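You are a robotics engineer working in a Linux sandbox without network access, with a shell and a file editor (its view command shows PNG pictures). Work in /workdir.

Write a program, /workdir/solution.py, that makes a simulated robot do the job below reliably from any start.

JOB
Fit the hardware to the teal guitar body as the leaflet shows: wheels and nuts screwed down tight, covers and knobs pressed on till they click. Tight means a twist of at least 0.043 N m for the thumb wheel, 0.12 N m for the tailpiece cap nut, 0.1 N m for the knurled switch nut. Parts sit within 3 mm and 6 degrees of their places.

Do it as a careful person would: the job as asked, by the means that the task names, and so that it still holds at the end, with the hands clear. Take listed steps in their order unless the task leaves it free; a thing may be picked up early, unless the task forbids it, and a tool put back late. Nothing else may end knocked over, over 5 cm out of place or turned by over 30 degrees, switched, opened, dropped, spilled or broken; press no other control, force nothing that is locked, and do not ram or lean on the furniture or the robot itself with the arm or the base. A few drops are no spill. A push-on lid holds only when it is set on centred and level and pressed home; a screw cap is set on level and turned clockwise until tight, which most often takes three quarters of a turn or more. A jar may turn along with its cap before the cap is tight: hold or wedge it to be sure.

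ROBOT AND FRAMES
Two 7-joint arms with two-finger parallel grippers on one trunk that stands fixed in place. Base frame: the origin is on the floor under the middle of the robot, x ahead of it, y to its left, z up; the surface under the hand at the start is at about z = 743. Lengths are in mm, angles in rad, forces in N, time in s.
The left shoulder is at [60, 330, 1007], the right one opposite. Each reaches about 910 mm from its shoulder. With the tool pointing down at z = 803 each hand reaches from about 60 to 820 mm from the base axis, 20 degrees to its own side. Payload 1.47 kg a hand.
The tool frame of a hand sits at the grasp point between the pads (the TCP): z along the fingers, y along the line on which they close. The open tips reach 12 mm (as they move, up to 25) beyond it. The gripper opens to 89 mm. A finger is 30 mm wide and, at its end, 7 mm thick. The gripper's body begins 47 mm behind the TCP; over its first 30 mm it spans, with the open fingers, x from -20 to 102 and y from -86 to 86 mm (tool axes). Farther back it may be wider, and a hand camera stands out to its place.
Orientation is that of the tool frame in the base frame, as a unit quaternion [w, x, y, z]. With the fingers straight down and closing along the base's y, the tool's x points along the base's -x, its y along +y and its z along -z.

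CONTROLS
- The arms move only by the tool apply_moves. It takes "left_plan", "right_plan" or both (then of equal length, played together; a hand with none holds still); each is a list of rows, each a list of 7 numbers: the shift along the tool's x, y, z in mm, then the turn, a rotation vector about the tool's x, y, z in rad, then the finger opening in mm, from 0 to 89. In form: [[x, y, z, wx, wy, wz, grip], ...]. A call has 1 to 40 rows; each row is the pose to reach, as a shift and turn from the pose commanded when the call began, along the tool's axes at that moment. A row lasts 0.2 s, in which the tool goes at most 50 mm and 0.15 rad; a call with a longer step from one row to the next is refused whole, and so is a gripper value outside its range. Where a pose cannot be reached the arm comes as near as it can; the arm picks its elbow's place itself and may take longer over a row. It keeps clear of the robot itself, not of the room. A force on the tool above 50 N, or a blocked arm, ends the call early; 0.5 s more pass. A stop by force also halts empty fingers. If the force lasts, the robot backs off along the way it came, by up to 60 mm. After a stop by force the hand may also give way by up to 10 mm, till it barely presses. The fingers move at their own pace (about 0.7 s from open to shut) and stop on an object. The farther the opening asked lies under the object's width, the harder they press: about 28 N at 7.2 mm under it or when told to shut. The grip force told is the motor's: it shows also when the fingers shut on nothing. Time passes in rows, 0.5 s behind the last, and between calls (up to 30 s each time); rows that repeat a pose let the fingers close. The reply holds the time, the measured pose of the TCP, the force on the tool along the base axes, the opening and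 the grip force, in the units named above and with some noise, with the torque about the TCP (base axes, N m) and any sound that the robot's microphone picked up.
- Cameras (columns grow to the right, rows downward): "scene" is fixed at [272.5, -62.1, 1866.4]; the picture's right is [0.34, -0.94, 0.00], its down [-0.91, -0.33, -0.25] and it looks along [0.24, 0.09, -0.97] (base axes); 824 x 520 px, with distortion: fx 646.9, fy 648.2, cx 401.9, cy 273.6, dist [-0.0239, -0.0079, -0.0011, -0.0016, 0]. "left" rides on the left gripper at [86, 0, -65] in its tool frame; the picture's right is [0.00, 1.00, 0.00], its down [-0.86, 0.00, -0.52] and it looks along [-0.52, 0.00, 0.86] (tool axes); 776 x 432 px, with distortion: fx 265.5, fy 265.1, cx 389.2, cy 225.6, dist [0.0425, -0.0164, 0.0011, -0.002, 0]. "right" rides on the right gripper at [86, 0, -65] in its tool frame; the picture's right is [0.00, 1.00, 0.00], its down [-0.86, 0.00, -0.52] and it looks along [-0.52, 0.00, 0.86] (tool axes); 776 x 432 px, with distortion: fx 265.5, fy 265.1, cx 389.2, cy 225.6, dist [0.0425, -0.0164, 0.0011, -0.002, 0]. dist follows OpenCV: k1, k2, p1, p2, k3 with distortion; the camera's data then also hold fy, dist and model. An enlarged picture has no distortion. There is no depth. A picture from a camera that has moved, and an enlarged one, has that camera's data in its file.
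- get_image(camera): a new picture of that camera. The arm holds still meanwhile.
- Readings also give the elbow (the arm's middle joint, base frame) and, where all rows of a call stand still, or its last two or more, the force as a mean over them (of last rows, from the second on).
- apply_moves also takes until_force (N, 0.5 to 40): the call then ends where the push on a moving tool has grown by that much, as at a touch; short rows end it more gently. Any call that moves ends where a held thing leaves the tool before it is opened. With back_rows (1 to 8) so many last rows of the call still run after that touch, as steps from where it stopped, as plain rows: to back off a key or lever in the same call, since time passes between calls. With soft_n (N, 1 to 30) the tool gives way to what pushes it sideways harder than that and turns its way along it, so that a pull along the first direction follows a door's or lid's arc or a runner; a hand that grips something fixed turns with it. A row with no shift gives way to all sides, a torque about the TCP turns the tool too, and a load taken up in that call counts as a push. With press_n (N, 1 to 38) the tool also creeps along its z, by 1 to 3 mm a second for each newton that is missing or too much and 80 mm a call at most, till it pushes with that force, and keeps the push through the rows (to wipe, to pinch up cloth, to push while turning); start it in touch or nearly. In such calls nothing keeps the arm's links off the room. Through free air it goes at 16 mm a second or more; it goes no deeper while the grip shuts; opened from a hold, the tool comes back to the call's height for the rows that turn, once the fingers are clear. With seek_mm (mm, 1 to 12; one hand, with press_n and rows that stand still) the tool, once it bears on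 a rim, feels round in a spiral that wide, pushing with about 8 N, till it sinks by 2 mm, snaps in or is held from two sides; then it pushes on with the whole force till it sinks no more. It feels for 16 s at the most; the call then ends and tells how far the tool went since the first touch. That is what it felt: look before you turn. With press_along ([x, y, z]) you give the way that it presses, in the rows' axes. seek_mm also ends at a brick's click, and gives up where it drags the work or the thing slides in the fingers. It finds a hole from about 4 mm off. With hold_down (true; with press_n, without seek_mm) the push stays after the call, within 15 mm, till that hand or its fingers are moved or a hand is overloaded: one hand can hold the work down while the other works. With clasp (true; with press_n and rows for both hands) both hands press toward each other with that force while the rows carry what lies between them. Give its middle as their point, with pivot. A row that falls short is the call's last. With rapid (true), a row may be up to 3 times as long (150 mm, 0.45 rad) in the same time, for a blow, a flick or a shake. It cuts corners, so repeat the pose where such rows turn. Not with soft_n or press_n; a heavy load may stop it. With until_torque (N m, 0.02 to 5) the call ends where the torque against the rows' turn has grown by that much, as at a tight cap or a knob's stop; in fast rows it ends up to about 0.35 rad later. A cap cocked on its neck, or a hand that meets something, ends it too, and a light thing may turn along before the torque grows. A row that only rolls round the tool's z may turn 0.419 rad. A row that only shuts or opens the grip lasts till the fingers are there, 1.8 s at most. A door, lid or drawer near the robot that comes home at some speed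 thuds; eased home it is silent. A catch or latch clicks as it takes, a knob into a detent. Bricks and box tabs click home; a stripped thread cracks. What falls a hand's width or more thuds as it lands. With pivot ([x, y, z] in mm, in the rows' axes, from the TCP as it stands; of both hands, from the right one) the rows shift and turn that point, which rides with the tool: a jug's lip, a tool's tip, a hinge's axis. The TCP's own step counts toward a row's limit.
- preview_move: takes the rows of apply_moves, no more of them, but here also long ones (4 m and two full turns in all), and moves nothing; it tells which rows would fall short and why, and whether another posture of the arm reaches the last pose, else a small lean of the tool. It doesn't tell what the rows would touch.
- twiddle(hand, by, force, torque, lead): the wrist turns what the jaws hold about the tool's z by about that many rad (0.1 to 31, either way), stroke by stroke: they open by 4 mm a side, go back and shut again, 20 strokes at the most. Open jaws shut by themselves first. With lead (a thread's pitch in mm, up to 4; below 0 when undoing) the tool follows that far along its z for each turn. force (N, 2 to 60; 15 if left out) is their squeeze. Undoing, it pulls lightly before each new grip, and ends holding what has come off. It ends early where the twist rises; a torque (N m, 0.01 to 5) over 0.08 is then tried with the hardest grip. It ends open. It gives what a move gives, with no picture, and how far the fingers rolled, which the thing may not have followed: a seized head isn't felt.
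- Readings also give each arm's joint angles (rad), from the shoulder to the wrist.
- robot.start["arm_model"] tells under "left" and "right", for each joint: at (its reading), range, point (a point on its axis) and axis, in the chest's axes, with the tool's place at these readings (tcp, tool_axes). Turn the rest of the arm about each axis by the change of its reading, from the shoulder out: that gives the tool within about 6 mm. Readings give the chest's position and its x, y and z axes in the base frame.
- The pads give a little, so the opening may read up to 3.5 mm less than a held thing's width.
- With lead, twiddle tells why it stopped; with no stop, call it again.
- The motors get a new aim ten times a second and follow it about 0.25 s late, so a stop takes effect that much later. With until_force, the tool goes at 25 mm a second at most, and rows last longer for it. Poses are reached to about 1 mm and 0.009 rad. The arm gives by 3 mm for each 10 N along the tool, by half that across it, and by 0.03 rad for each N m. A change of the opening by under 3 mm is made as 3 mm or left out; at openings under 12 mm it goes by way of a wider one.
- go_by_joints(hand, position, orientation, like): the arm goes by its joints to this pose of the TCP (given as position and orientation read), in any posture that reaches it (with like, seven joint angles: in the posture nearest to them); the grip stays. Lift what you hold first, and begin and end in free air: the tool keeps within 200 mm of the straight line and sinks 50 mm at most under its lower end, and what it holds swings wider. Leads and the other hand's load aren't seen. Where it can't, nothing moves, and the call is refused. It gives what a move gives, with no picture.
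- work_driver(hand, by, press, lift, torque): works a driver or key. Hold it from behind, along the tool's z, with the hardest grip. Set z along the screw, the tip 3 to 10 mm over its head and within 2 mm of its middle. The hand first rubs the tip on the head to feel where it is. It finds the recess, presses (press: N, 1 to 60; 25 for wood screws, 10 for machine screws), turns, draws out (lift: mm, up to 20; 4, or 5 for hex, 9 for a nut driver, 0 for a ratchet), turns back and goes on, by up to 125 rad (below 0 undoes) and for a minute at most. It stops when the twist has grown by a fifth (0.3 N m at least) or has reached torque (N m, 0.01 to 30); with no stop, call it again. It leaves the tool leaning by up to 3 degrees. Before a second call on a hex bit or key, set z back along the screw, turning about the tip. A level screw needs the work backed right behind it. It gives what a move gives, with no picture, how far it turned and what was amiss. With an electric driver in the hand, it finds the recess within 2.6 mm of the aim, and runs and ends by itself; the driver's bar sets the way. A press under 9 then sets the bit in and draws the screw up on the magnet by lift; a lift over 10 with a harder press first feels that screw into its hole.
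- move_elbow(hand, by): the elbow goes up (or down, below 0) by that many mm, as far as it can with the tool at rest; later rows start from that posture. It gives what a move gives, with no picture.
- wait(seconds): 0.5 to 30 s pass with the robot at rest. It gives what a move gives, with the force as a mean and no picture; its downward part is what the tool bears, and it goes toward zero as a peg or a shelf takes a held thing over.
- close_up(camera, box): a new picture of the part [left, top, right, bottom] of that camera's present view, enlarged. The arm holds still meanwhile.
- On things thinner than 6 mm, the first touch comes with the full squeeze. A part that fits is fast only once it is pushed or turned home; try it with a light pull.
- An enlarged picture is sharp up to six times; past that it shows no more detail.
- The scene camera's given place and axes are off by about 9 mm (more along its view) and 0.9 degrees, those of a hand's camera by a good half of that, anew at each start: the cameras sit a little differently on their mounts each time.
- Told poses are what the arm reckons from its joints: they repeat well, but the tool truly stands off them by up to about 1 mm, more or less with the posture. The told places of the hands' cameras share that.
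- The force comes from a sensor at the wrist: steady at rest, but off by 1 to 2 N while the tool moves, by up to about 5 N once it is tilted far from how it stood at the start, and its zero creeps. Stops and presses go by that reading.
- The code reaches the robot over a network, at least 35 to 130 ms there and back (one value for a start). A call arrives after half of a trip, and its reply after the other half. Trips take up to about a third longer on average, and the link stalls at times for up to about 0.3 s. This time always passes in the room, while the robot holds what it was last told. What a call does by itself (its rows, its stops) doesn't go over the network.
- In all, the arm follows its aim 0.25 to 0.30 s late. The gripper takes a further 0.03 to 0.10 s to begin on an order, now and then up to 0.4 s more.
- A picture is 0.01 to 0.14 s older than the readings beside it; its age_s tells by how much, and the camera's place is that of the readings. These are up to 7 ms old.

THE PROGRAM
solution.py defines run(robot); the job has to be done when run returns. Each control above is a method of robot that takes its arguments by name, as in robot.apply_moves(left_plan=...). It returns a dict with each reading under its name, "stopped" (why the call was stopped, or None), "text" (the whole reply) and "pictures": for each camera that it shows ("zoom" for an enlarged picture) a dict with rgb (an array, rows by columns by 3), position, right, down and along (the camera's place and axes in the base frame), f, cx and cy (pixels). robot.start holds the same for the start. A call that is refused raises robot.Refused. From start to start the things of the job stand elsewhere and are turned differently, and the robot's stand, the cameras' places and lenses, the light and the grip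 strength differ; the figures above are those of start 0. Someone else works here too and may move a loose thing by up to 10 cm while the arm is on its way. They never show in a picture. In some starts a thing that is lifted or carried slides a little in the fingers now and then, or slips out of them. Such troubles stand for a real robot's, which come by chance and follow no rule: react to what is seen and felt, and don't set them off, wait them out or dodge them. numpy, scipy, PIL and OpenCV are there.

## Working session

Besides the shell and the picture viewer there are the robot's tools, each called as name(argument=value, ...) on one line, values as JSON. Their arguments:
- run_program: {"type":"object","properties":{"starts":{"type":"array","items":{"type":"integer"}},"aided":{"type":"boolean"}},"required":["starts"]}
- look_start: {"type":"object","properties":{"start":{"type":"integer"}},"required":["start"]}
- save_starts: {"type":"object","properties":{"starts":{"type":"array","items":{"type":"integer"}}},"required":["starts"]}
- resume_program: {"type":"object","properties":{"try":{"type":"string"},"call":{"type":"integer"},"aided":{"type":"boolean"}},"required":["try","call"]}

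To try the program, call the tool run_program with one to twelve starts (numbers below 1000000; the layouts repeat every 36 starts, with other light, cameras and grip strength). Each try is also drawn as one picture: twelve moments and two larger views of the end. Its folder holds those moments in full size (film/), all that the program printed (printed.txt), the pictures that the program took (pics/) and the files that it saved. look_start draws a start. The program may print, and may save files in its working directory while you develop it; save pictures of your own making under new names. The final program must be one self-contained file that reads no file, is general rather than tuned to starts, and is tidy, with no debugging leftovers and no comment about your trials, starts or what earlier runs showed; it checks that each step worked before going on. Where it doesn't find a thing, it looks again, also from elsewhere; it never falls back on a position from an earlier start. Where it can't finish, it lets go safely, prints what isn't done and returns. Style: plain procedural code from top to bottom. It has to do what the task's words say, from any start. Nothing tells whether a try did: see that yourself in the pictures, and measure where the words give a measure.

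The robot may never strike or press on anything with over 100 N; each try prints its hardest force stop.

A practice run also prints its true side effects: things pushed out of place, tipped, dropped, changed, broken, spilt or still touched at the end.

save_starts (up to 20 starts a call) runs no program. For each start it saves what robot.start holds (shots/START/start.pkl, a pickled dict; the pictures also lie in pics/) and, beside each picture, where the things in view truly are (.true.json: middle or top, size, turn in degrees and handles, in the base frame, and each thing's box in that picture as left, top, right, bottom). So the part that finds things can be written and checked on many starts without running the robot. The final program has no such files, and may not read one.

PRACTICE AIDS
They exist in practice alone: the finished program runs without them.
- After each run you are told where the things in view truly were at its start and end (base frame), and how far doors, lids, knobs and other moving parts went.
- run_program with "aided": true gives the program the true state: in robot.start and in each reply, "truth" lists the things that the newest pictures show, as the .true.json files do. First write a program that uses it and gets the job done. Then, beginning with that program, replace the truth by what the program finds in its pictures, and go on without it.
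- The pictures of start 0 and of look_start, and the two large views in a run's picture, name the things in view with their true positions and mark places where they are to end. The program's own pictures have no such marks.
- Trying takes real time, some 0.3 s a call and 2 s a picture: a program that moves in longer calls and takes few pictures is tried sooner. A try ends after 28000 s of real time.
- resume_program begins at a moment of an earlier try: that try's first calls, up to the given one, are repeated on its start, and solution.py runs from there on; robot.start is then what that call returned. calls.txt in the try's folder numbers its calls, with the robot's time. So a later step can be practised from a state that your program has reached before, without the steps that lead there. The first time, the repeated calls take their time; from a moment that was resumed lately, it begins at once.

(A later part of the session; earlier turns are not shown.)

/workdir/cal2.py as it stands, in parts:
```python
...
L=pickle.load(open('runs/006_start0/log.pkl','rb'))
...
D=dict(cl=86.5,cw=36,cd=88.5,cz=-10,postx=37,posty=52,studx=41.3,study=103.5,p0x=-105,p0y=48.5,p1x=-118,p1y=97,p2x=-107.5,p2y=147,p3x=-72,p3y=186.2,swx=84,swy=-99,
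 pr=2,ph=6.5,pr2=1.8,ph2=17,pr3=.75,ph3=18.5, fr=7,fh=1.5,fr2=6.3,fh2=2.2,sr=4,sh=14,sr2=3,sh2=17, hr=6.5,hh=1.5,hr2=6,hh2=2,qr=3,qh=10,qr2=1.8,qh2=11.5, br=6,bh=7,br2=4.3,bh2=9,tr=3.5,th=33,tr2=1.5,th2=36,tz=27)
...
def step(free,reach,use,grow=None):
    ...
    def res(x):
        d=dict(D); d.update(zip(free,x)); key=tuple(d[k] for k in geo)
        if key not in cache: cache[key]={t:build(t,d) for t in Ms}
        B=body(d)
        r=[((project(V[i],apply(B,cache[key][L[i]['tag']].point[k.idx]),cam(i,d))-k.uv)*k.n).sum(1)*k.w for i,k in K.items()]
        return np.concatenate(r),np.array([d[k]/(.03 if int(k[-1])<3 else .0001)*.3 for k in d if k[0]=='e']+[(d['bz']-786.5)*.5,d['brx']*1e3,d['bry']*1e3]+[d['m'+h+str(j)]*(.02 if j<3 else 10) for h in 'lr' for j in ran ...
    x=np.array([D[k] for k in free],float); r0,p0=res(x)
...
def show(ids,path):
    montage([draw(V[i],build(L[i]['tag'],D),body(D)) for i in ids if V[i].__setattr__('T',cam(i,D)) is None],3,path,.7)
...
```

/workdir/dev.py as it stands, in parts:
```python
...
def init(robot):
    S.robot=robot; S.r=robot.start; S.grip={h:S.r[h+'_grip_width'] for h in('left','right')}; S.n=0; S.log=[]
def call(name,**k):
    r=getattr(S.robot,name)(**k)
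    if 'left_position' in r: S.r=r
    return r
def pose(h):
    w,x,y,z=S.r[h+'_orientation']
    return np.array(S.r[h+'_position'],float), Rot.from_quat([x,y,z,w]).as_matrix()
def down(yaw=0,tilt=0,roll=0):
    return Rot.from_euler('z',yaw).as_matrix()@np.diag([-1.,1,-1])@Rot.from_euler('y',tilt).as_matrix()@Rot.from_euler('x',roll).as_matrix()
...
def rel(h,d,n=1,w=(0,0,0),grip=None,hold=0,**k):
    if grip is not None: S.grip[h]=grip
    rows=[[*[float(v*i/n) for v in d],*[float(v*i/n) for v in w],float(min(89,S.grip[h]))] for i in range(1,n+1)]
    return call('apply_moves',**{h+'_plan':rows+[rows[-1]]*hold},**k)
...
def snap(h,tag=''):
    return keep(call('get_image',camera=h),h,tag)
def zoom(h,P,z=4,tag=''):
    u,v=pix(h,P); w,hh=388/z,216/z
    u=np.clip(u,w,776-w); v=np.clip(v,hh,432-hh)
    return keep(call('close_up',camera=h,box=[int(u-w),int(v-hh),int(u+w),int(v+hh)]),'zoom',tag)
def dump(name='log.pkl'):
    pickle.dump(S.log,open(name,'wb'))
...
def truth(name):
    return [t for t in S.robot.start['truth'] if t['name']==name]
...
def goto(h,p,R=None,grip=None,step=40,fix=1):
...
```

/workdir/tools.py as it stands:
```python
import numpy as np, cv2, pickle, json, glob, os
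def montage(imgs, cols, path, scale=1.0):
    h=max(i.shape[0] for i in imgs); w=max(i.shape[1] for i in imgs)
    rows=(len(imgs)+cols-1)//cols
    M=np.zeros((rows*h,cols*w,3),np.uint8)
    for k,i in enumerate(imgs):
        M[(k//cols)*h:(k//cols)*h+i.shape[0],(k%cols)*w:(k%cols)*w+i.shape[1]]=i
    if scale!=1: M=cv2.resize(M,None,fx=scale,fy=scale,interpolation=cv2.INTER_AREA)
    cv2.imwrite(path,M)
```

View /workdir/tmp/a.png

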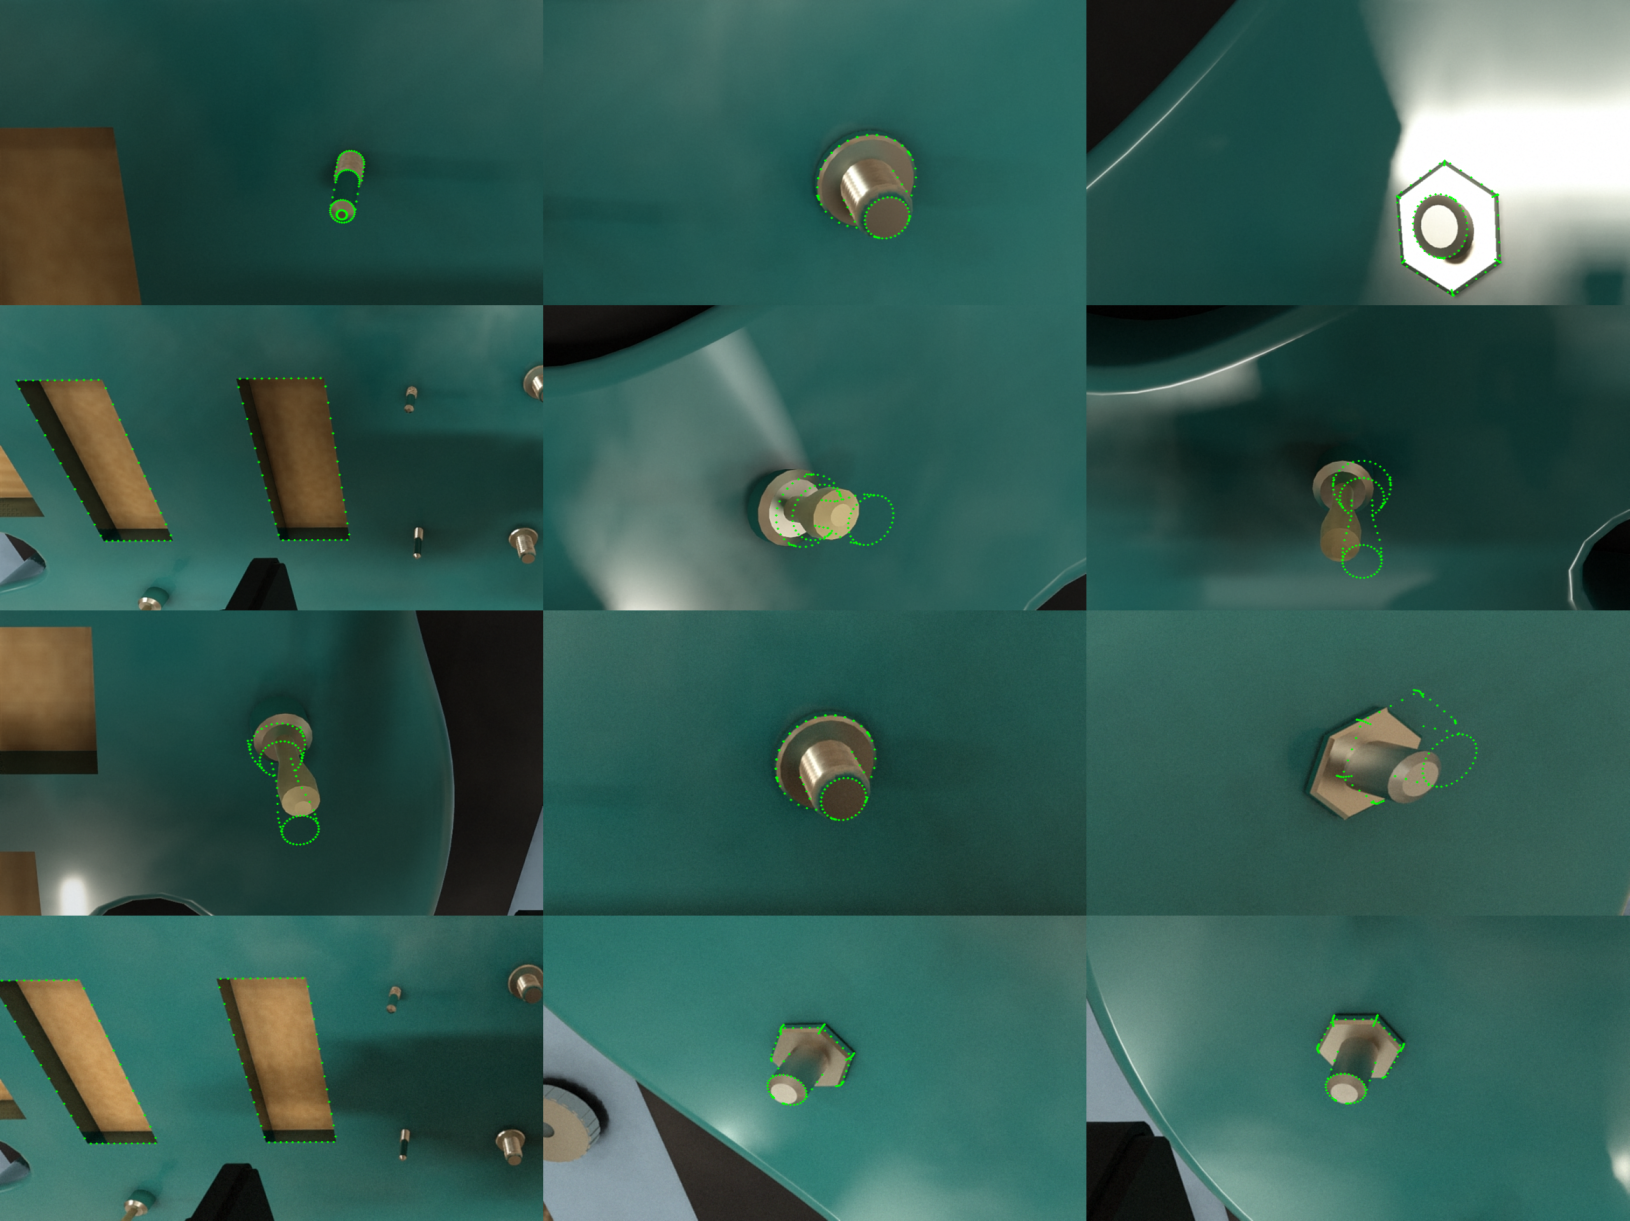

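```bash
cd /workdir; sed -i "s/(.2 if j<3 else 100) for j in range(6)\])/(3 if j==2 else .2 if j<2 else 100) for j in range(6)])/; s/(d\['bz'\]-786.5)\*.5/(d['bz']-786.5)*50/; s/(3 if j==2/(30 if j==2/" cal2.py
cat > cal3.py <<'EOF'
from cal2 import *
D.update(pickle.load(open('tmp/cal3.pkl','rb')))
D.update(p3x=-71,p3y=184,swx=77.5,swy=-100.5,bh=8,bh2=10,br=6,fr=7.2,fh=1.6,fr2=6.6,fh2=2.2)
for r in (25,20,15,10,10): step(['p3x','p3y','swx','swy'],r,[i for i in idx if L[i]['tag'] in('pot3','switch')])
for r in (8,6,4): step(ml+mw+mr+bp+lay+dims+ee,r,idx)
for r in (3,3): step(ml+mw+mr+bp+lay+dims+ee,r,idx)
print({k:round(float(D[k]),4 if abs(D[k])<.1 else 2) for k in mr+ml+mw+bp+lay+dims})
show([7,69,103,49,52,53],'tmp/a.png')
pickle.dump(D,open('tmp/cal4.pkl','wb'))
EOF
python3 cal3.py
cat > e5.py <<'EOF'
def run(robot):
    init(robot)
    goto('left',[450,250,1000],down(-1.57)); goto('right',[450,-200,1000],down(0))
    goto('left',[450,100,950],down(-1.57))
    # right camera looks level toward +y
    R=down(1.57-6.283,-1.03); 
    goto('right',[450,-200,1000],down(-3.14))
    goto('right',[450,-130,930],R); call('wait',seconds=.5)
    for yaw in (-1.57,-3.14):
      for g in (89,40,20):
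        goto('left',[450,100,950],down(yaw),grip=g,fix=0); rel('left',[0,0,0],4)
        snap('right','side'); zoom('right',[450,100,980],2.0,'side')
    goto('left',[480,100,880],down(-3.14))
    for g in (89,60,35,19):
        rel('left',[0,0,0],5,grip=g); call('wait',seconds=.5)
        p,Q=pose('left')
        for s in (-1,1): zoom('left',p+Q@[5,s*(g/2+3),12+np.sqrt(55**2-(35.465-(88.8-g)/2)**2)-42-5],5,'tip')
    dump()
EOF
cat dev.py e5.py > solution.py
```

```text
25 1156 1.852 0.414
20 1154 0.769 0.567
15 1154 0.665 0.609
10 1154 0.523 0.67
10 1154 0.521 0.679
8 9565 0.374 0.791
6 9521 0.345 0.825
4 9332 0.304 0.856
3 9728 0.299 0.869
3 9427 0.295 0.873
{'mr0': -4.23, 'mr1': -2.07, 'mr2': -2.28, 'mr3': 0.0156, 'mr4': -0.005, 'mr5': 0.0083, 'ml0': 1.6, 'ml1': -2.24, 'ml2': 0.43, 'ml3': -0.003, 'ml4': -0.0026, 'ml5': 0.0122, 'mw0': 1.8, 'mw1': -0.0739, 'mw2': 0.0003, 'mw3': 0.0024, 'mw4': -0.0025, 'mw5': 0.0024, 'bx': 491.22, 'by': -70.02, 'bz': 786.5, 'brx': 0.0018, 'bry': -0.0039, 'brz': -0.0007, 'cl': 85.7, 'cw': 35.52, 'cd': 89.93, 'postx': 36.93, 'posty': 52.85, 'studx': 40.94, 'study': 104.77, 'p0x': -104.8, 'p0y': 49.83, 'p1x': -117.77, 'p1y': 98.77, 'p2x': -106.8, 'p2y': 147.69, 'p3x': -71.84, 'p3y': 185.62, 'swx': 76.92, 'swy': -101.79, 'pr': 1.99, 'ph': 6.75, 'pr2': 1.7, 'ph2': 17.81, 'pr3': 0.7, 'ph3': 18.97, 'fr': 7.21, 'fh': 2.32, 'fr2': 7.21, 'fh2': 2.3, 'sr': 4.01, 'sh': 13.2, 'sr2': 3.02, 'sh2': 15.92, 'hr': 6.79, 'hh': 1.24, 'hr2': 6.13, 'hh2': 2.27, 'qr': 3.01, 'qh': 10.34, 'qr2': 1.87, 'qh2': 11.56, 'br': 5.42, 'bh': 7.49, 'br2': 4.64, 'bh2': 8.99, 'tr': 5.17, 'th': 29.45, 'tr2': 0.5, 'th2': 35.3, 'tz': 27.72}
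```

View /workdir/tmp/a.png

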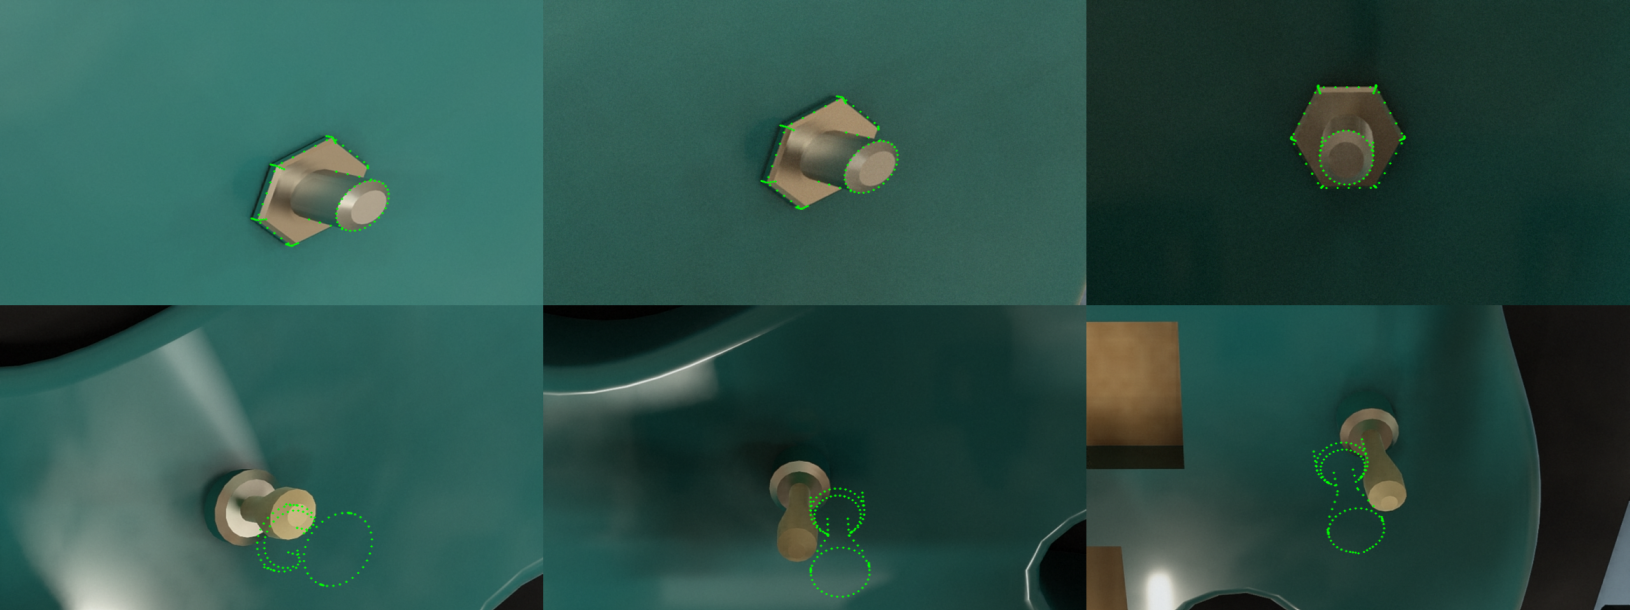

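run_program(starts=[0], aided=true)

```text
start 0: the program ran to its end; ended at 54 s after 54 calls; force stops 0; side effects: none; picture: runs/008_start0/film.png
truly, at the start (base frame, mm): saddle bridge middle [675.0, 356.0, 746.0], turned -106.0 degrees; tailpiece middle [629.0, 266.0, 746.0], turned -143.0 degrees; switch ring middle [543.0, 283.0, 756.0], turned -97.0 degrees; soapbar pickup middle [354.0, -321.0, 751.0], turned -94.0 degrees; soapbar pickup middle [491.0, -335.0, 751.0], turned -102.0 degrees; knurled switch nut middle [537.0, 233.0, 756.0], turned -97.0 degrees; soapbar cover middle [556.0, 380.0, 747.0], turned -77.0 degrees; thumb wheel middle [697.0, 200.0, 743.0], turned 56.0 degrees; tailpiece cap nut middle [391.0, 240.0, 747.0], turned 170.0 degrees; soapbar cover middle [678.0, -356.0, 747.0], turned -79.0 degrees; thumb wheel middle [297.0, -65.0, 743.0], turned -63.0 degrees; tailpiece cap nut middle [759.0, 183.0, 747.0], turned 177.0 degrees; gold knob middle [434.0, 370.0, 747.0], turned 65.0 degrees; black knob middle [383.0, 291.0, 747.0], turned -74.0 degrees; gold knob middle [333.0, 271.0, 747.0], turned -149.0 degrees; black knob middle [322.0, 335.0, 747.0], turned 23.0 degrees
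truly, at the end (base frame, mm): saddle bridge middle [675.0, 356.0, 746.0], turned -106.0 degrees; tailpiece middle [629.0, 266.0, 746.0], turned -143.0 degrees; switch ring middle [543.0, 283.0, 756.0], turned -97.0 degrees; soapbar pickup middle [354.0, -321.0, 751.0], turned -94.0 degrees; soapbar pickup middle [491.0, -335.0, 751.0], turned -102.0 degrees; knurled switch nut middle [537.0, 233.0, 756.0], turned -97.0 degrees; soapbar cover middle [556.0, 380.0, 747.0], turned -77.0 degrees; thumb wheel middle [697.0, 200.0, 743.0], turned 56.0 degrees; tailpiece cap nut middle [391.0, 240.0, 747.0], turned 170.0 degrees; soapbar cover middle [678.0, -356.0, 747.0], turned -79.0 degrees; thumb wheel middle [297.0, -65.0, 743.0], turned -63.0 degrees; tailpiece cap nut middle [759.0, 183.0, 747.0], turned 177.0 degrees; gold knob middle [434.0, 370.0, 747.0], turned 65.0 degrees; black knob middle [383.0, 291.0, 747.0], turned -74.0 degrees; gold knob middle [333.0, 271.0, 747.0], turned -149.0 degrees; black knob middle [322.0, 335.0, 747.0], turned 23.0 degrees
```

```bash
cd /workdir; cat > cal3.py <<'EOF'
from cal2 import *
D.update(pickle.load(open('tmp/cal4.pkl','rb')))
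D.update(swx=84.8,swy=-94.8,bh=8,bh2=10,br=6,br2=4.3,tr=3.3,th=30,tr2=1.5,th2=32,tz=25)
sw=[i for i in idx if L[i]['tag'] in('switch',)]
for r in (25,20,15,10,10): step(['swx','swy','bh','th'],r,sw)
for r in (8,6,4,4): step('swx swy bh th br br2 bh2 tr tz'.split(),r,sw)
print({k:round(float(D[k]),2) for k in 'swx swy bh th br br2 bh2 tr tz'.split()})
show([49,52,53],'tmp/a.png')
pickle.dump(D,open('tmp/cal5.pkl','wb'))
L=pickle.load(open('runs/008_start0/log.pkl','rb'))
g=lambda p:(255*(p['rgb'][:,:,::-1]/255.)**.55).astype(np.uint8)
montage([g(L[i])[::-1,::-1] for i in (1,5,7,11)]+[g(L[i]) for i in (12,13,16,19)],2,'tmp/b.png')
EOF
python3 cal3.py
```

```text
25 475 4.422 0.177
20 471 1.805 0.312
15 477 1.701 0.317
10 475 1.501 0.341
10 477 1.519 0.352
8 477 0.781 0.602
6 465 0.677 0.658
4 467 0.588 0.67
4 467 0.601 0.67
{'swx': 81.88, 'swy': -94.24, 'bh': 6.76, 'th': 28.4, 'br': 6.03, 'br2': 4.52, 'bh2': 8.52, 'tr': 3.46, 'tz': 23.86}
```

View /workdir/tmp/a.png

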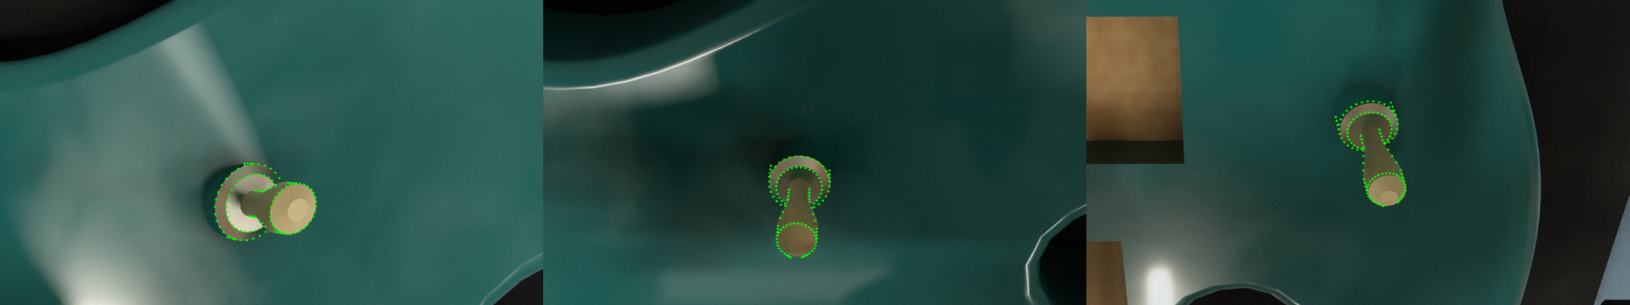

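View /workdir/tmp/b.png

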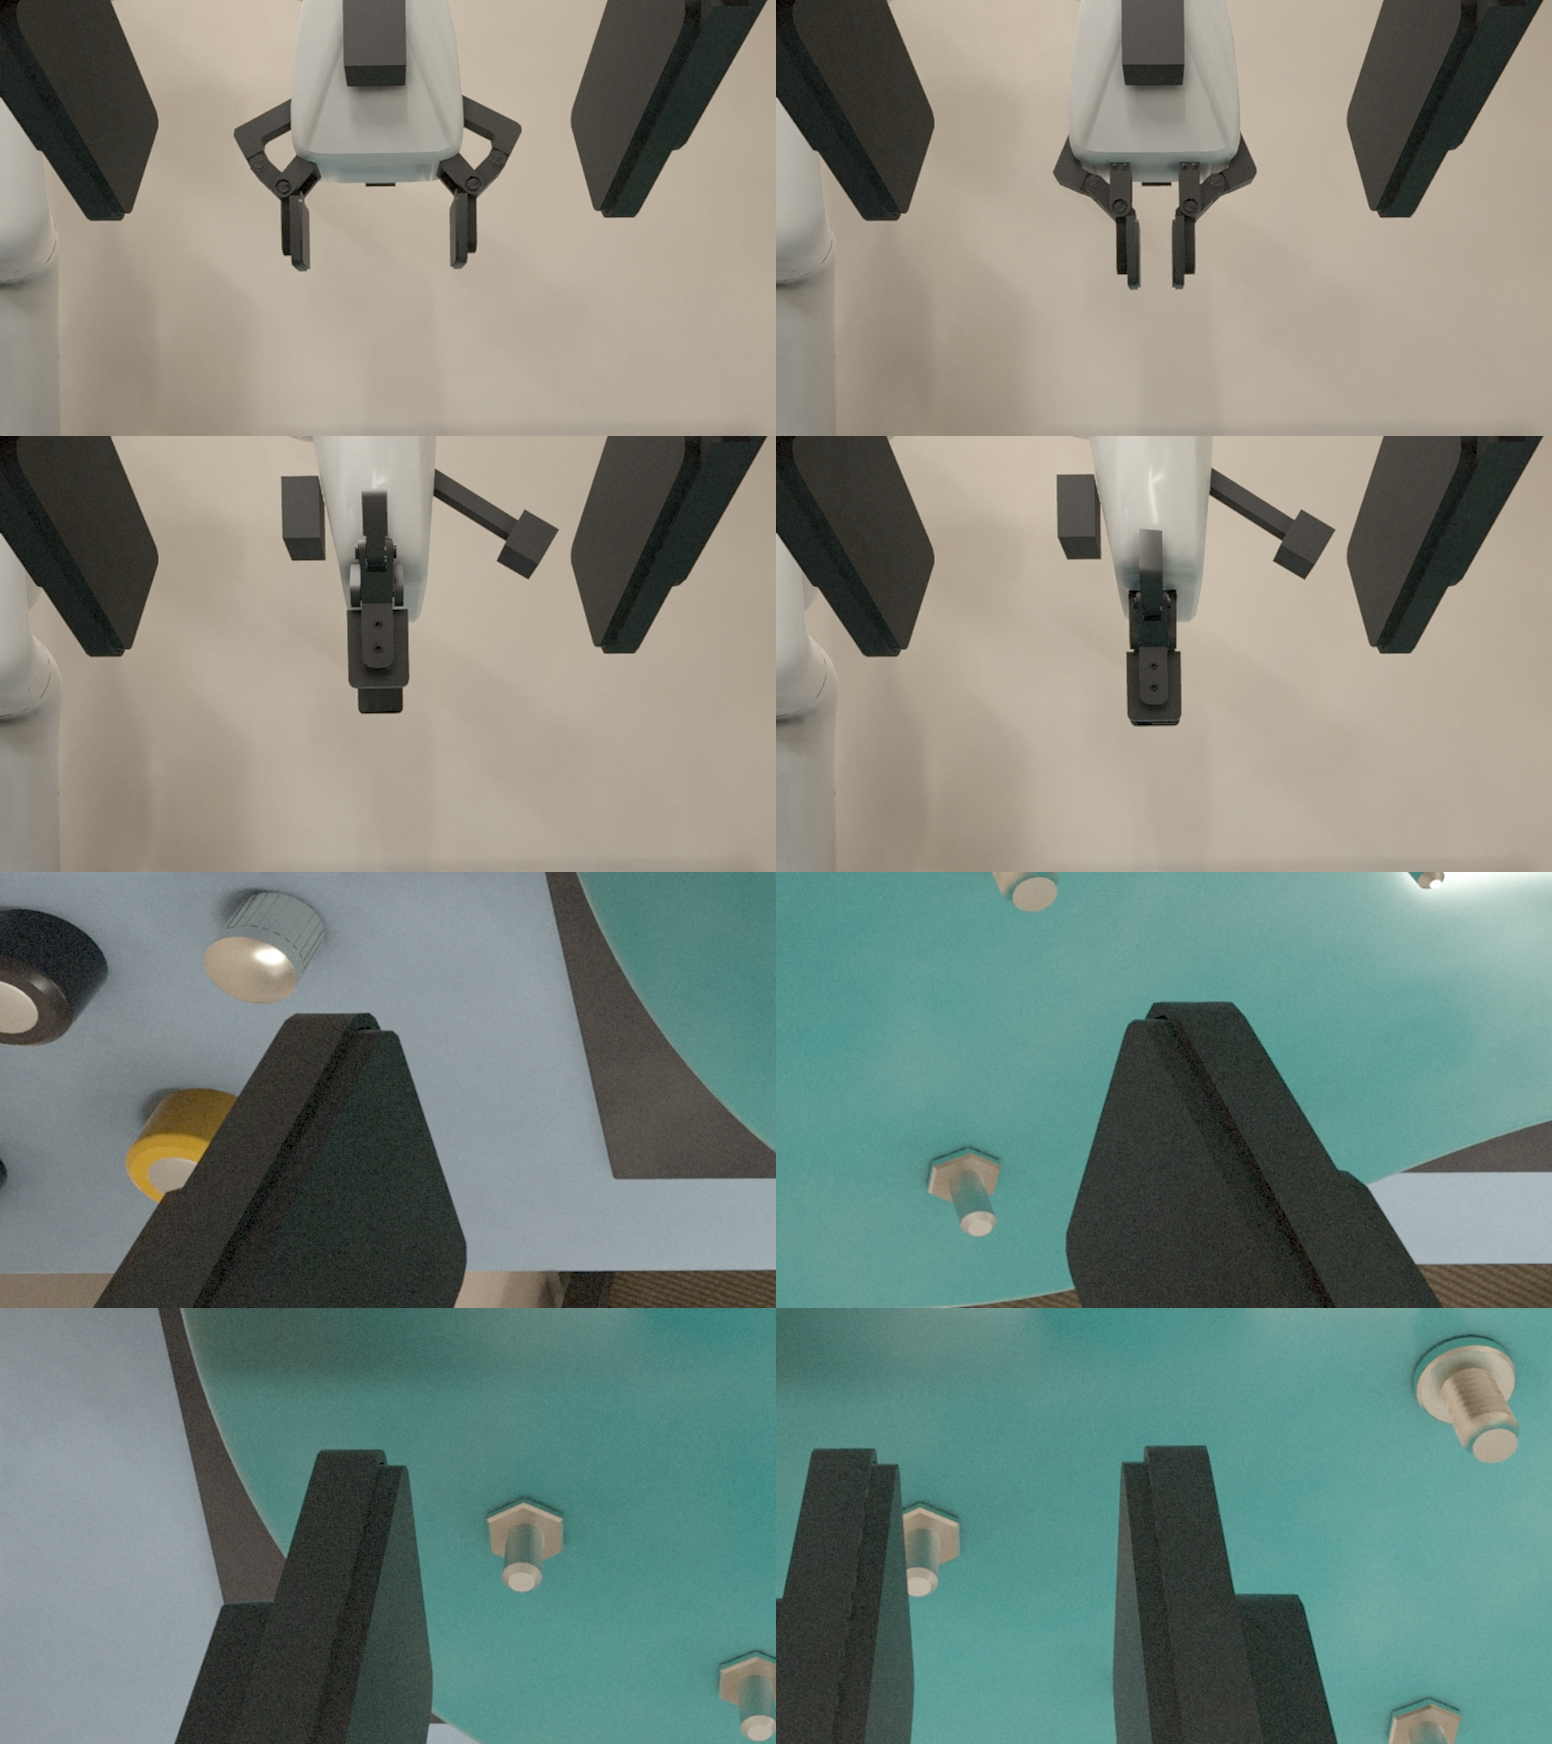

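```bash
cd /workdir
cat > e6.py <<'EOF'
def tipz(g): return 12+np.sqrt(55**2-(35.465-(88.8-g)/2)**2)-42.04
def settle(h): call('wait',seconds=.5)
def run(robot):
    init(robot)
    goto('left',[350,400,1000],down(-0.8))
    for h in ('right','left'):
        goto(h,[560,70,880],down(-3.14)); goto(h,[560,70,840],fix=0); 
        for g in (89,60,35,19):
            rel(h,[0,0,0],5,grip=g); settle(h)
            p,Q=pose(h)
            for s in (-1,1): zoom(h,p+Q@[5,s*(g/2+3),tipz(g)-5],5,'tip')
            if g in (19,60):
                rel(h,[0,0,22],2); r=rel(h,[0,0,12],24,until_force=2); r=rel(h,[0,0,1],2,hold=2); print(h,g,r[h+'_position'],r[h+'_orientation'],r[h+'_wrist_force'],r[h+'_grip_width']); goto(h,[560,70,840],fix=0)
        goto(h,[560,70,880],fix=0,grip=89)
        if h=='right':
            for yaw in (-3.14,-1.57,0):
                goto(h,[560,-165,860],down(yaw),fix=0); settle(h); zoom(h,[573,-164,800],5,'switch'); zoom(h,[500,-160,786],2,'cav1')
            goto(h,[560,-165,900],fix=0)
            P=np.array(truth('soapbar pickup')[1]['centre'])
            for yaw in (-0.5,-1.57,-3.3):
                goto(h,P+[0,0,65],down(yaw),fix=0); settle(h); zoom(h,P,2.2,'soapbar pickup')
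            goto(h,[350,-400,1000],down(-0.8))
    goto('left',[500,200,900],down(-1.57))
    for name in ['thumb wheel','tailpiece cap nut','saddle bridge','tailpiece','switch ring','knurled switch nut','soapbar cover','gold knob','black knob']:
        t=max(truth(name),key=lambda t:t['centre'][1] if name!='tailpiece cap nut' else -t['centre'][0])
        P=np.array(t['centre'])
        for k,yaw in enumerate((-0.7,-2.2,-3.9)):
            goto('left',P+[0,0,45 if k<2 else 65],down(yaw),fix=0); settle('left')
            zoom('left',P,6 if t['size'][1]<30 else 4 if t['size'][1]<50 else 2.2,name)
            if name=='switch ring': zoom('left',[500,260,748],1.8,'board')
    dump()
EOF
cat dev.py e6.py > solution.py
```

```text
(no output)
```

run_program(starts=[0], aided=true)

```text
start 0: the program ran to its end; ended at 242 s after 177 calls; force stops 0; side effects: none; picture: runs/009_start0/film.png
truly, at the start (base frame, mm): saddle bridge middle [675.0, 356.0, 746.0], turned -106.0 degrees; tailpiece middle [629.0, 266.0, 746.0], turned -143.0 degrees; switch ring middle [543.0, 283.0, 756.0], turned -97.0 degrees; soapbar pickup middle [354.0, -321.0, 751.0], turned -94.0 degrees; soapbar pickup middle [491.0, -335.0, 751.0], turned -102.0 degrees; knurled switch nut middle [537.0, 233.0, 756.0], turned -97.0 degrees; soapbar cover middle [556.0, 380.0, 747.0], turned -77.0 degrees; thumb wheel middle [697.0, 200.0, 743.0], turned 56.0 degrees; tailpiece cap nut middle [391.0, 240.0, 747.0], turned 170.0 degrees; soapbar cover middle [678.0, -356.0, 747.0], turned -79.0 degrees; thumb wheel middle [297.0, -65.0, 743.0], turned -63.0 degrees; tailpiece cap nut middle [759.0, 183.0, 747.0], turned 177.0 degrees; gold knob middle [434.0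, 370.0, 747.0], turned 65.0 degrees; black knob middle [383.0, 291.0, 747.0], turned -74.0 degrees; gold knob middle [333.0, 271.0, 747.0], turned -149.0 degrees; black knob middle [322.0, 335.0, 747.0], turned 23.0 degrees
truly, at the end (base frame, mm): saddle bridge middle [675.0, 356.0, 746.0], turned -106.0 degrees; tailpiece middle [629.0, 266.0, 746.0], turned -143.0 degrees; switch ring middle [543.0, 283.0, 756.0], turned -97.0 degrees; soapbar pickup middle [354.0, -321.0, 751.0], turned -94.0 degrees; soapbar pickup middle [491.0, -335.0, 751.0], turned -102.0 degrees; knurled switch nut middle [537.0, 233.0, 756.0], turned -97.0 degrees; soapbar cover middle [556.0, 380.0, 747.0], turned -77.0 degrees; thumb wheel middle [697.0, 200.0, 743.0], turned 56.0 degrees; tailpiece cap nut middle [391.0, 240.0, 747.0], turned 170.0 degrees; soapbar cover middle [678.0, -356.0, 747.0], turned -79.0 degrees; thumb wheel middle [297.0, -65.0, 743.0], turned -63.0 degrees; tailpiece cap nut middle [759.0, 183.0, 747.0], turned 177.0 degrees; gold knob middle [434.0, 370.0, 747.0], turned 65.0 degrees; black knob middle [383.0, 291.0, 747.0], turned -74.0 degrees; gold knob middle [333.0, 271.0, 747.0], turned -149.0 degrees; black knob middle [322.0, 335.0, 747.0], turned 23.0 degrees
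SHORT right [560.  70. 840.] [560.5  71.2 841.5]
  time: 10.9 | position: [560.5, 71.2, 841.5] | orientation: [-0.001, 1.0, 0.002, 0.0] | wrist_force: [-0.5, 0.2, 0.0] | wrist_torque: [-0.04, -0.08, 0.0] | grip_width: 88.8 | finger_force: 0.1 | right joints allow a turn about the tool's z of: [2.793, -4.014]
right 60 [560.1, 70.4, 807.1] [0.0, 1.0, 0.002, 0.001] [0.3, -0.1, 2.1] 59.9
SHORT right [560.  70. 840.] [560.1  69.9 838.3]
  time: 27.1 | position: [560.1, 69.9, 838.3] | orientation: [0.001, 1.0, 0.002, 0.001] | wrist_force: [0.3, -0.2, -0.4] | wrist_torque: [0.03, 0.04, 0.0] | grip_width: 59.9 | finger_force: 0.1 | right joints allow a turn about the tool's z of: [2.793, -4.014]
right 19 [560.1, 70.2, 811.2] [0.0, 1.0, 0.002, 0.001] [0.1, 0.1, 2.2] 18.9
SHORT right [ 560. -165.  860.] [ 559.3 -164.2  861.1]
  time: 43.3 | position: [559.3, -164.2, 861.1] | orientation: [0.0, 1.0, -0.001, -0.002] | wrist_force: [0.4, 0.4, -0.4] | wrist_torque: [-0.04, 0.05, -0.01] | grip_width: 88.8 | finger_force: 0.1 | right joints allow a turn about the tool's z of: [3.316, -3.491]
left 60 [560.2, 70.3, 806.0] [0.002, 1.0, -0.002, 0.001] [-0.3, 0.0, 3.0] 59.9
left 19 [560.2, 69.2, 810.4] [0.002, 1.0, -0.001, 0.0] [0.1, -0.2, 2.7] 18.9
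SHORT left [560.  70. 840.] [559.3  70.5 838.7]
  time: 103.1 | position: [559.3, 70.5, 838.7] | orientation: [0.002, 1.0, -0.001, 0.0] | wrist_force: [0.0, 0.4, 0.3] | wrist_torque: [-0.06, 0.0, 0.0] | grip_width: 18.9 | finger_force: 0.1 | left joints allow a turn about the tool's z of: [4.189, -2.618]
SHORT left [697. 200. 788.] [698.  199.9 789.7]
  time: 110.6 | position: [698.0, 199.9, 789.7] | orientation: [0.003, 0.345, 0.938, 0.002] | wrist_force: [0.2, -0.2, 0.2] | wrist_torque: [0.02, 0.02, 0.01] | grip_width: 88.8 | finger_force: 0.2 | left joints allow a turn about the tool's z of: [6.109, -0.698]
```

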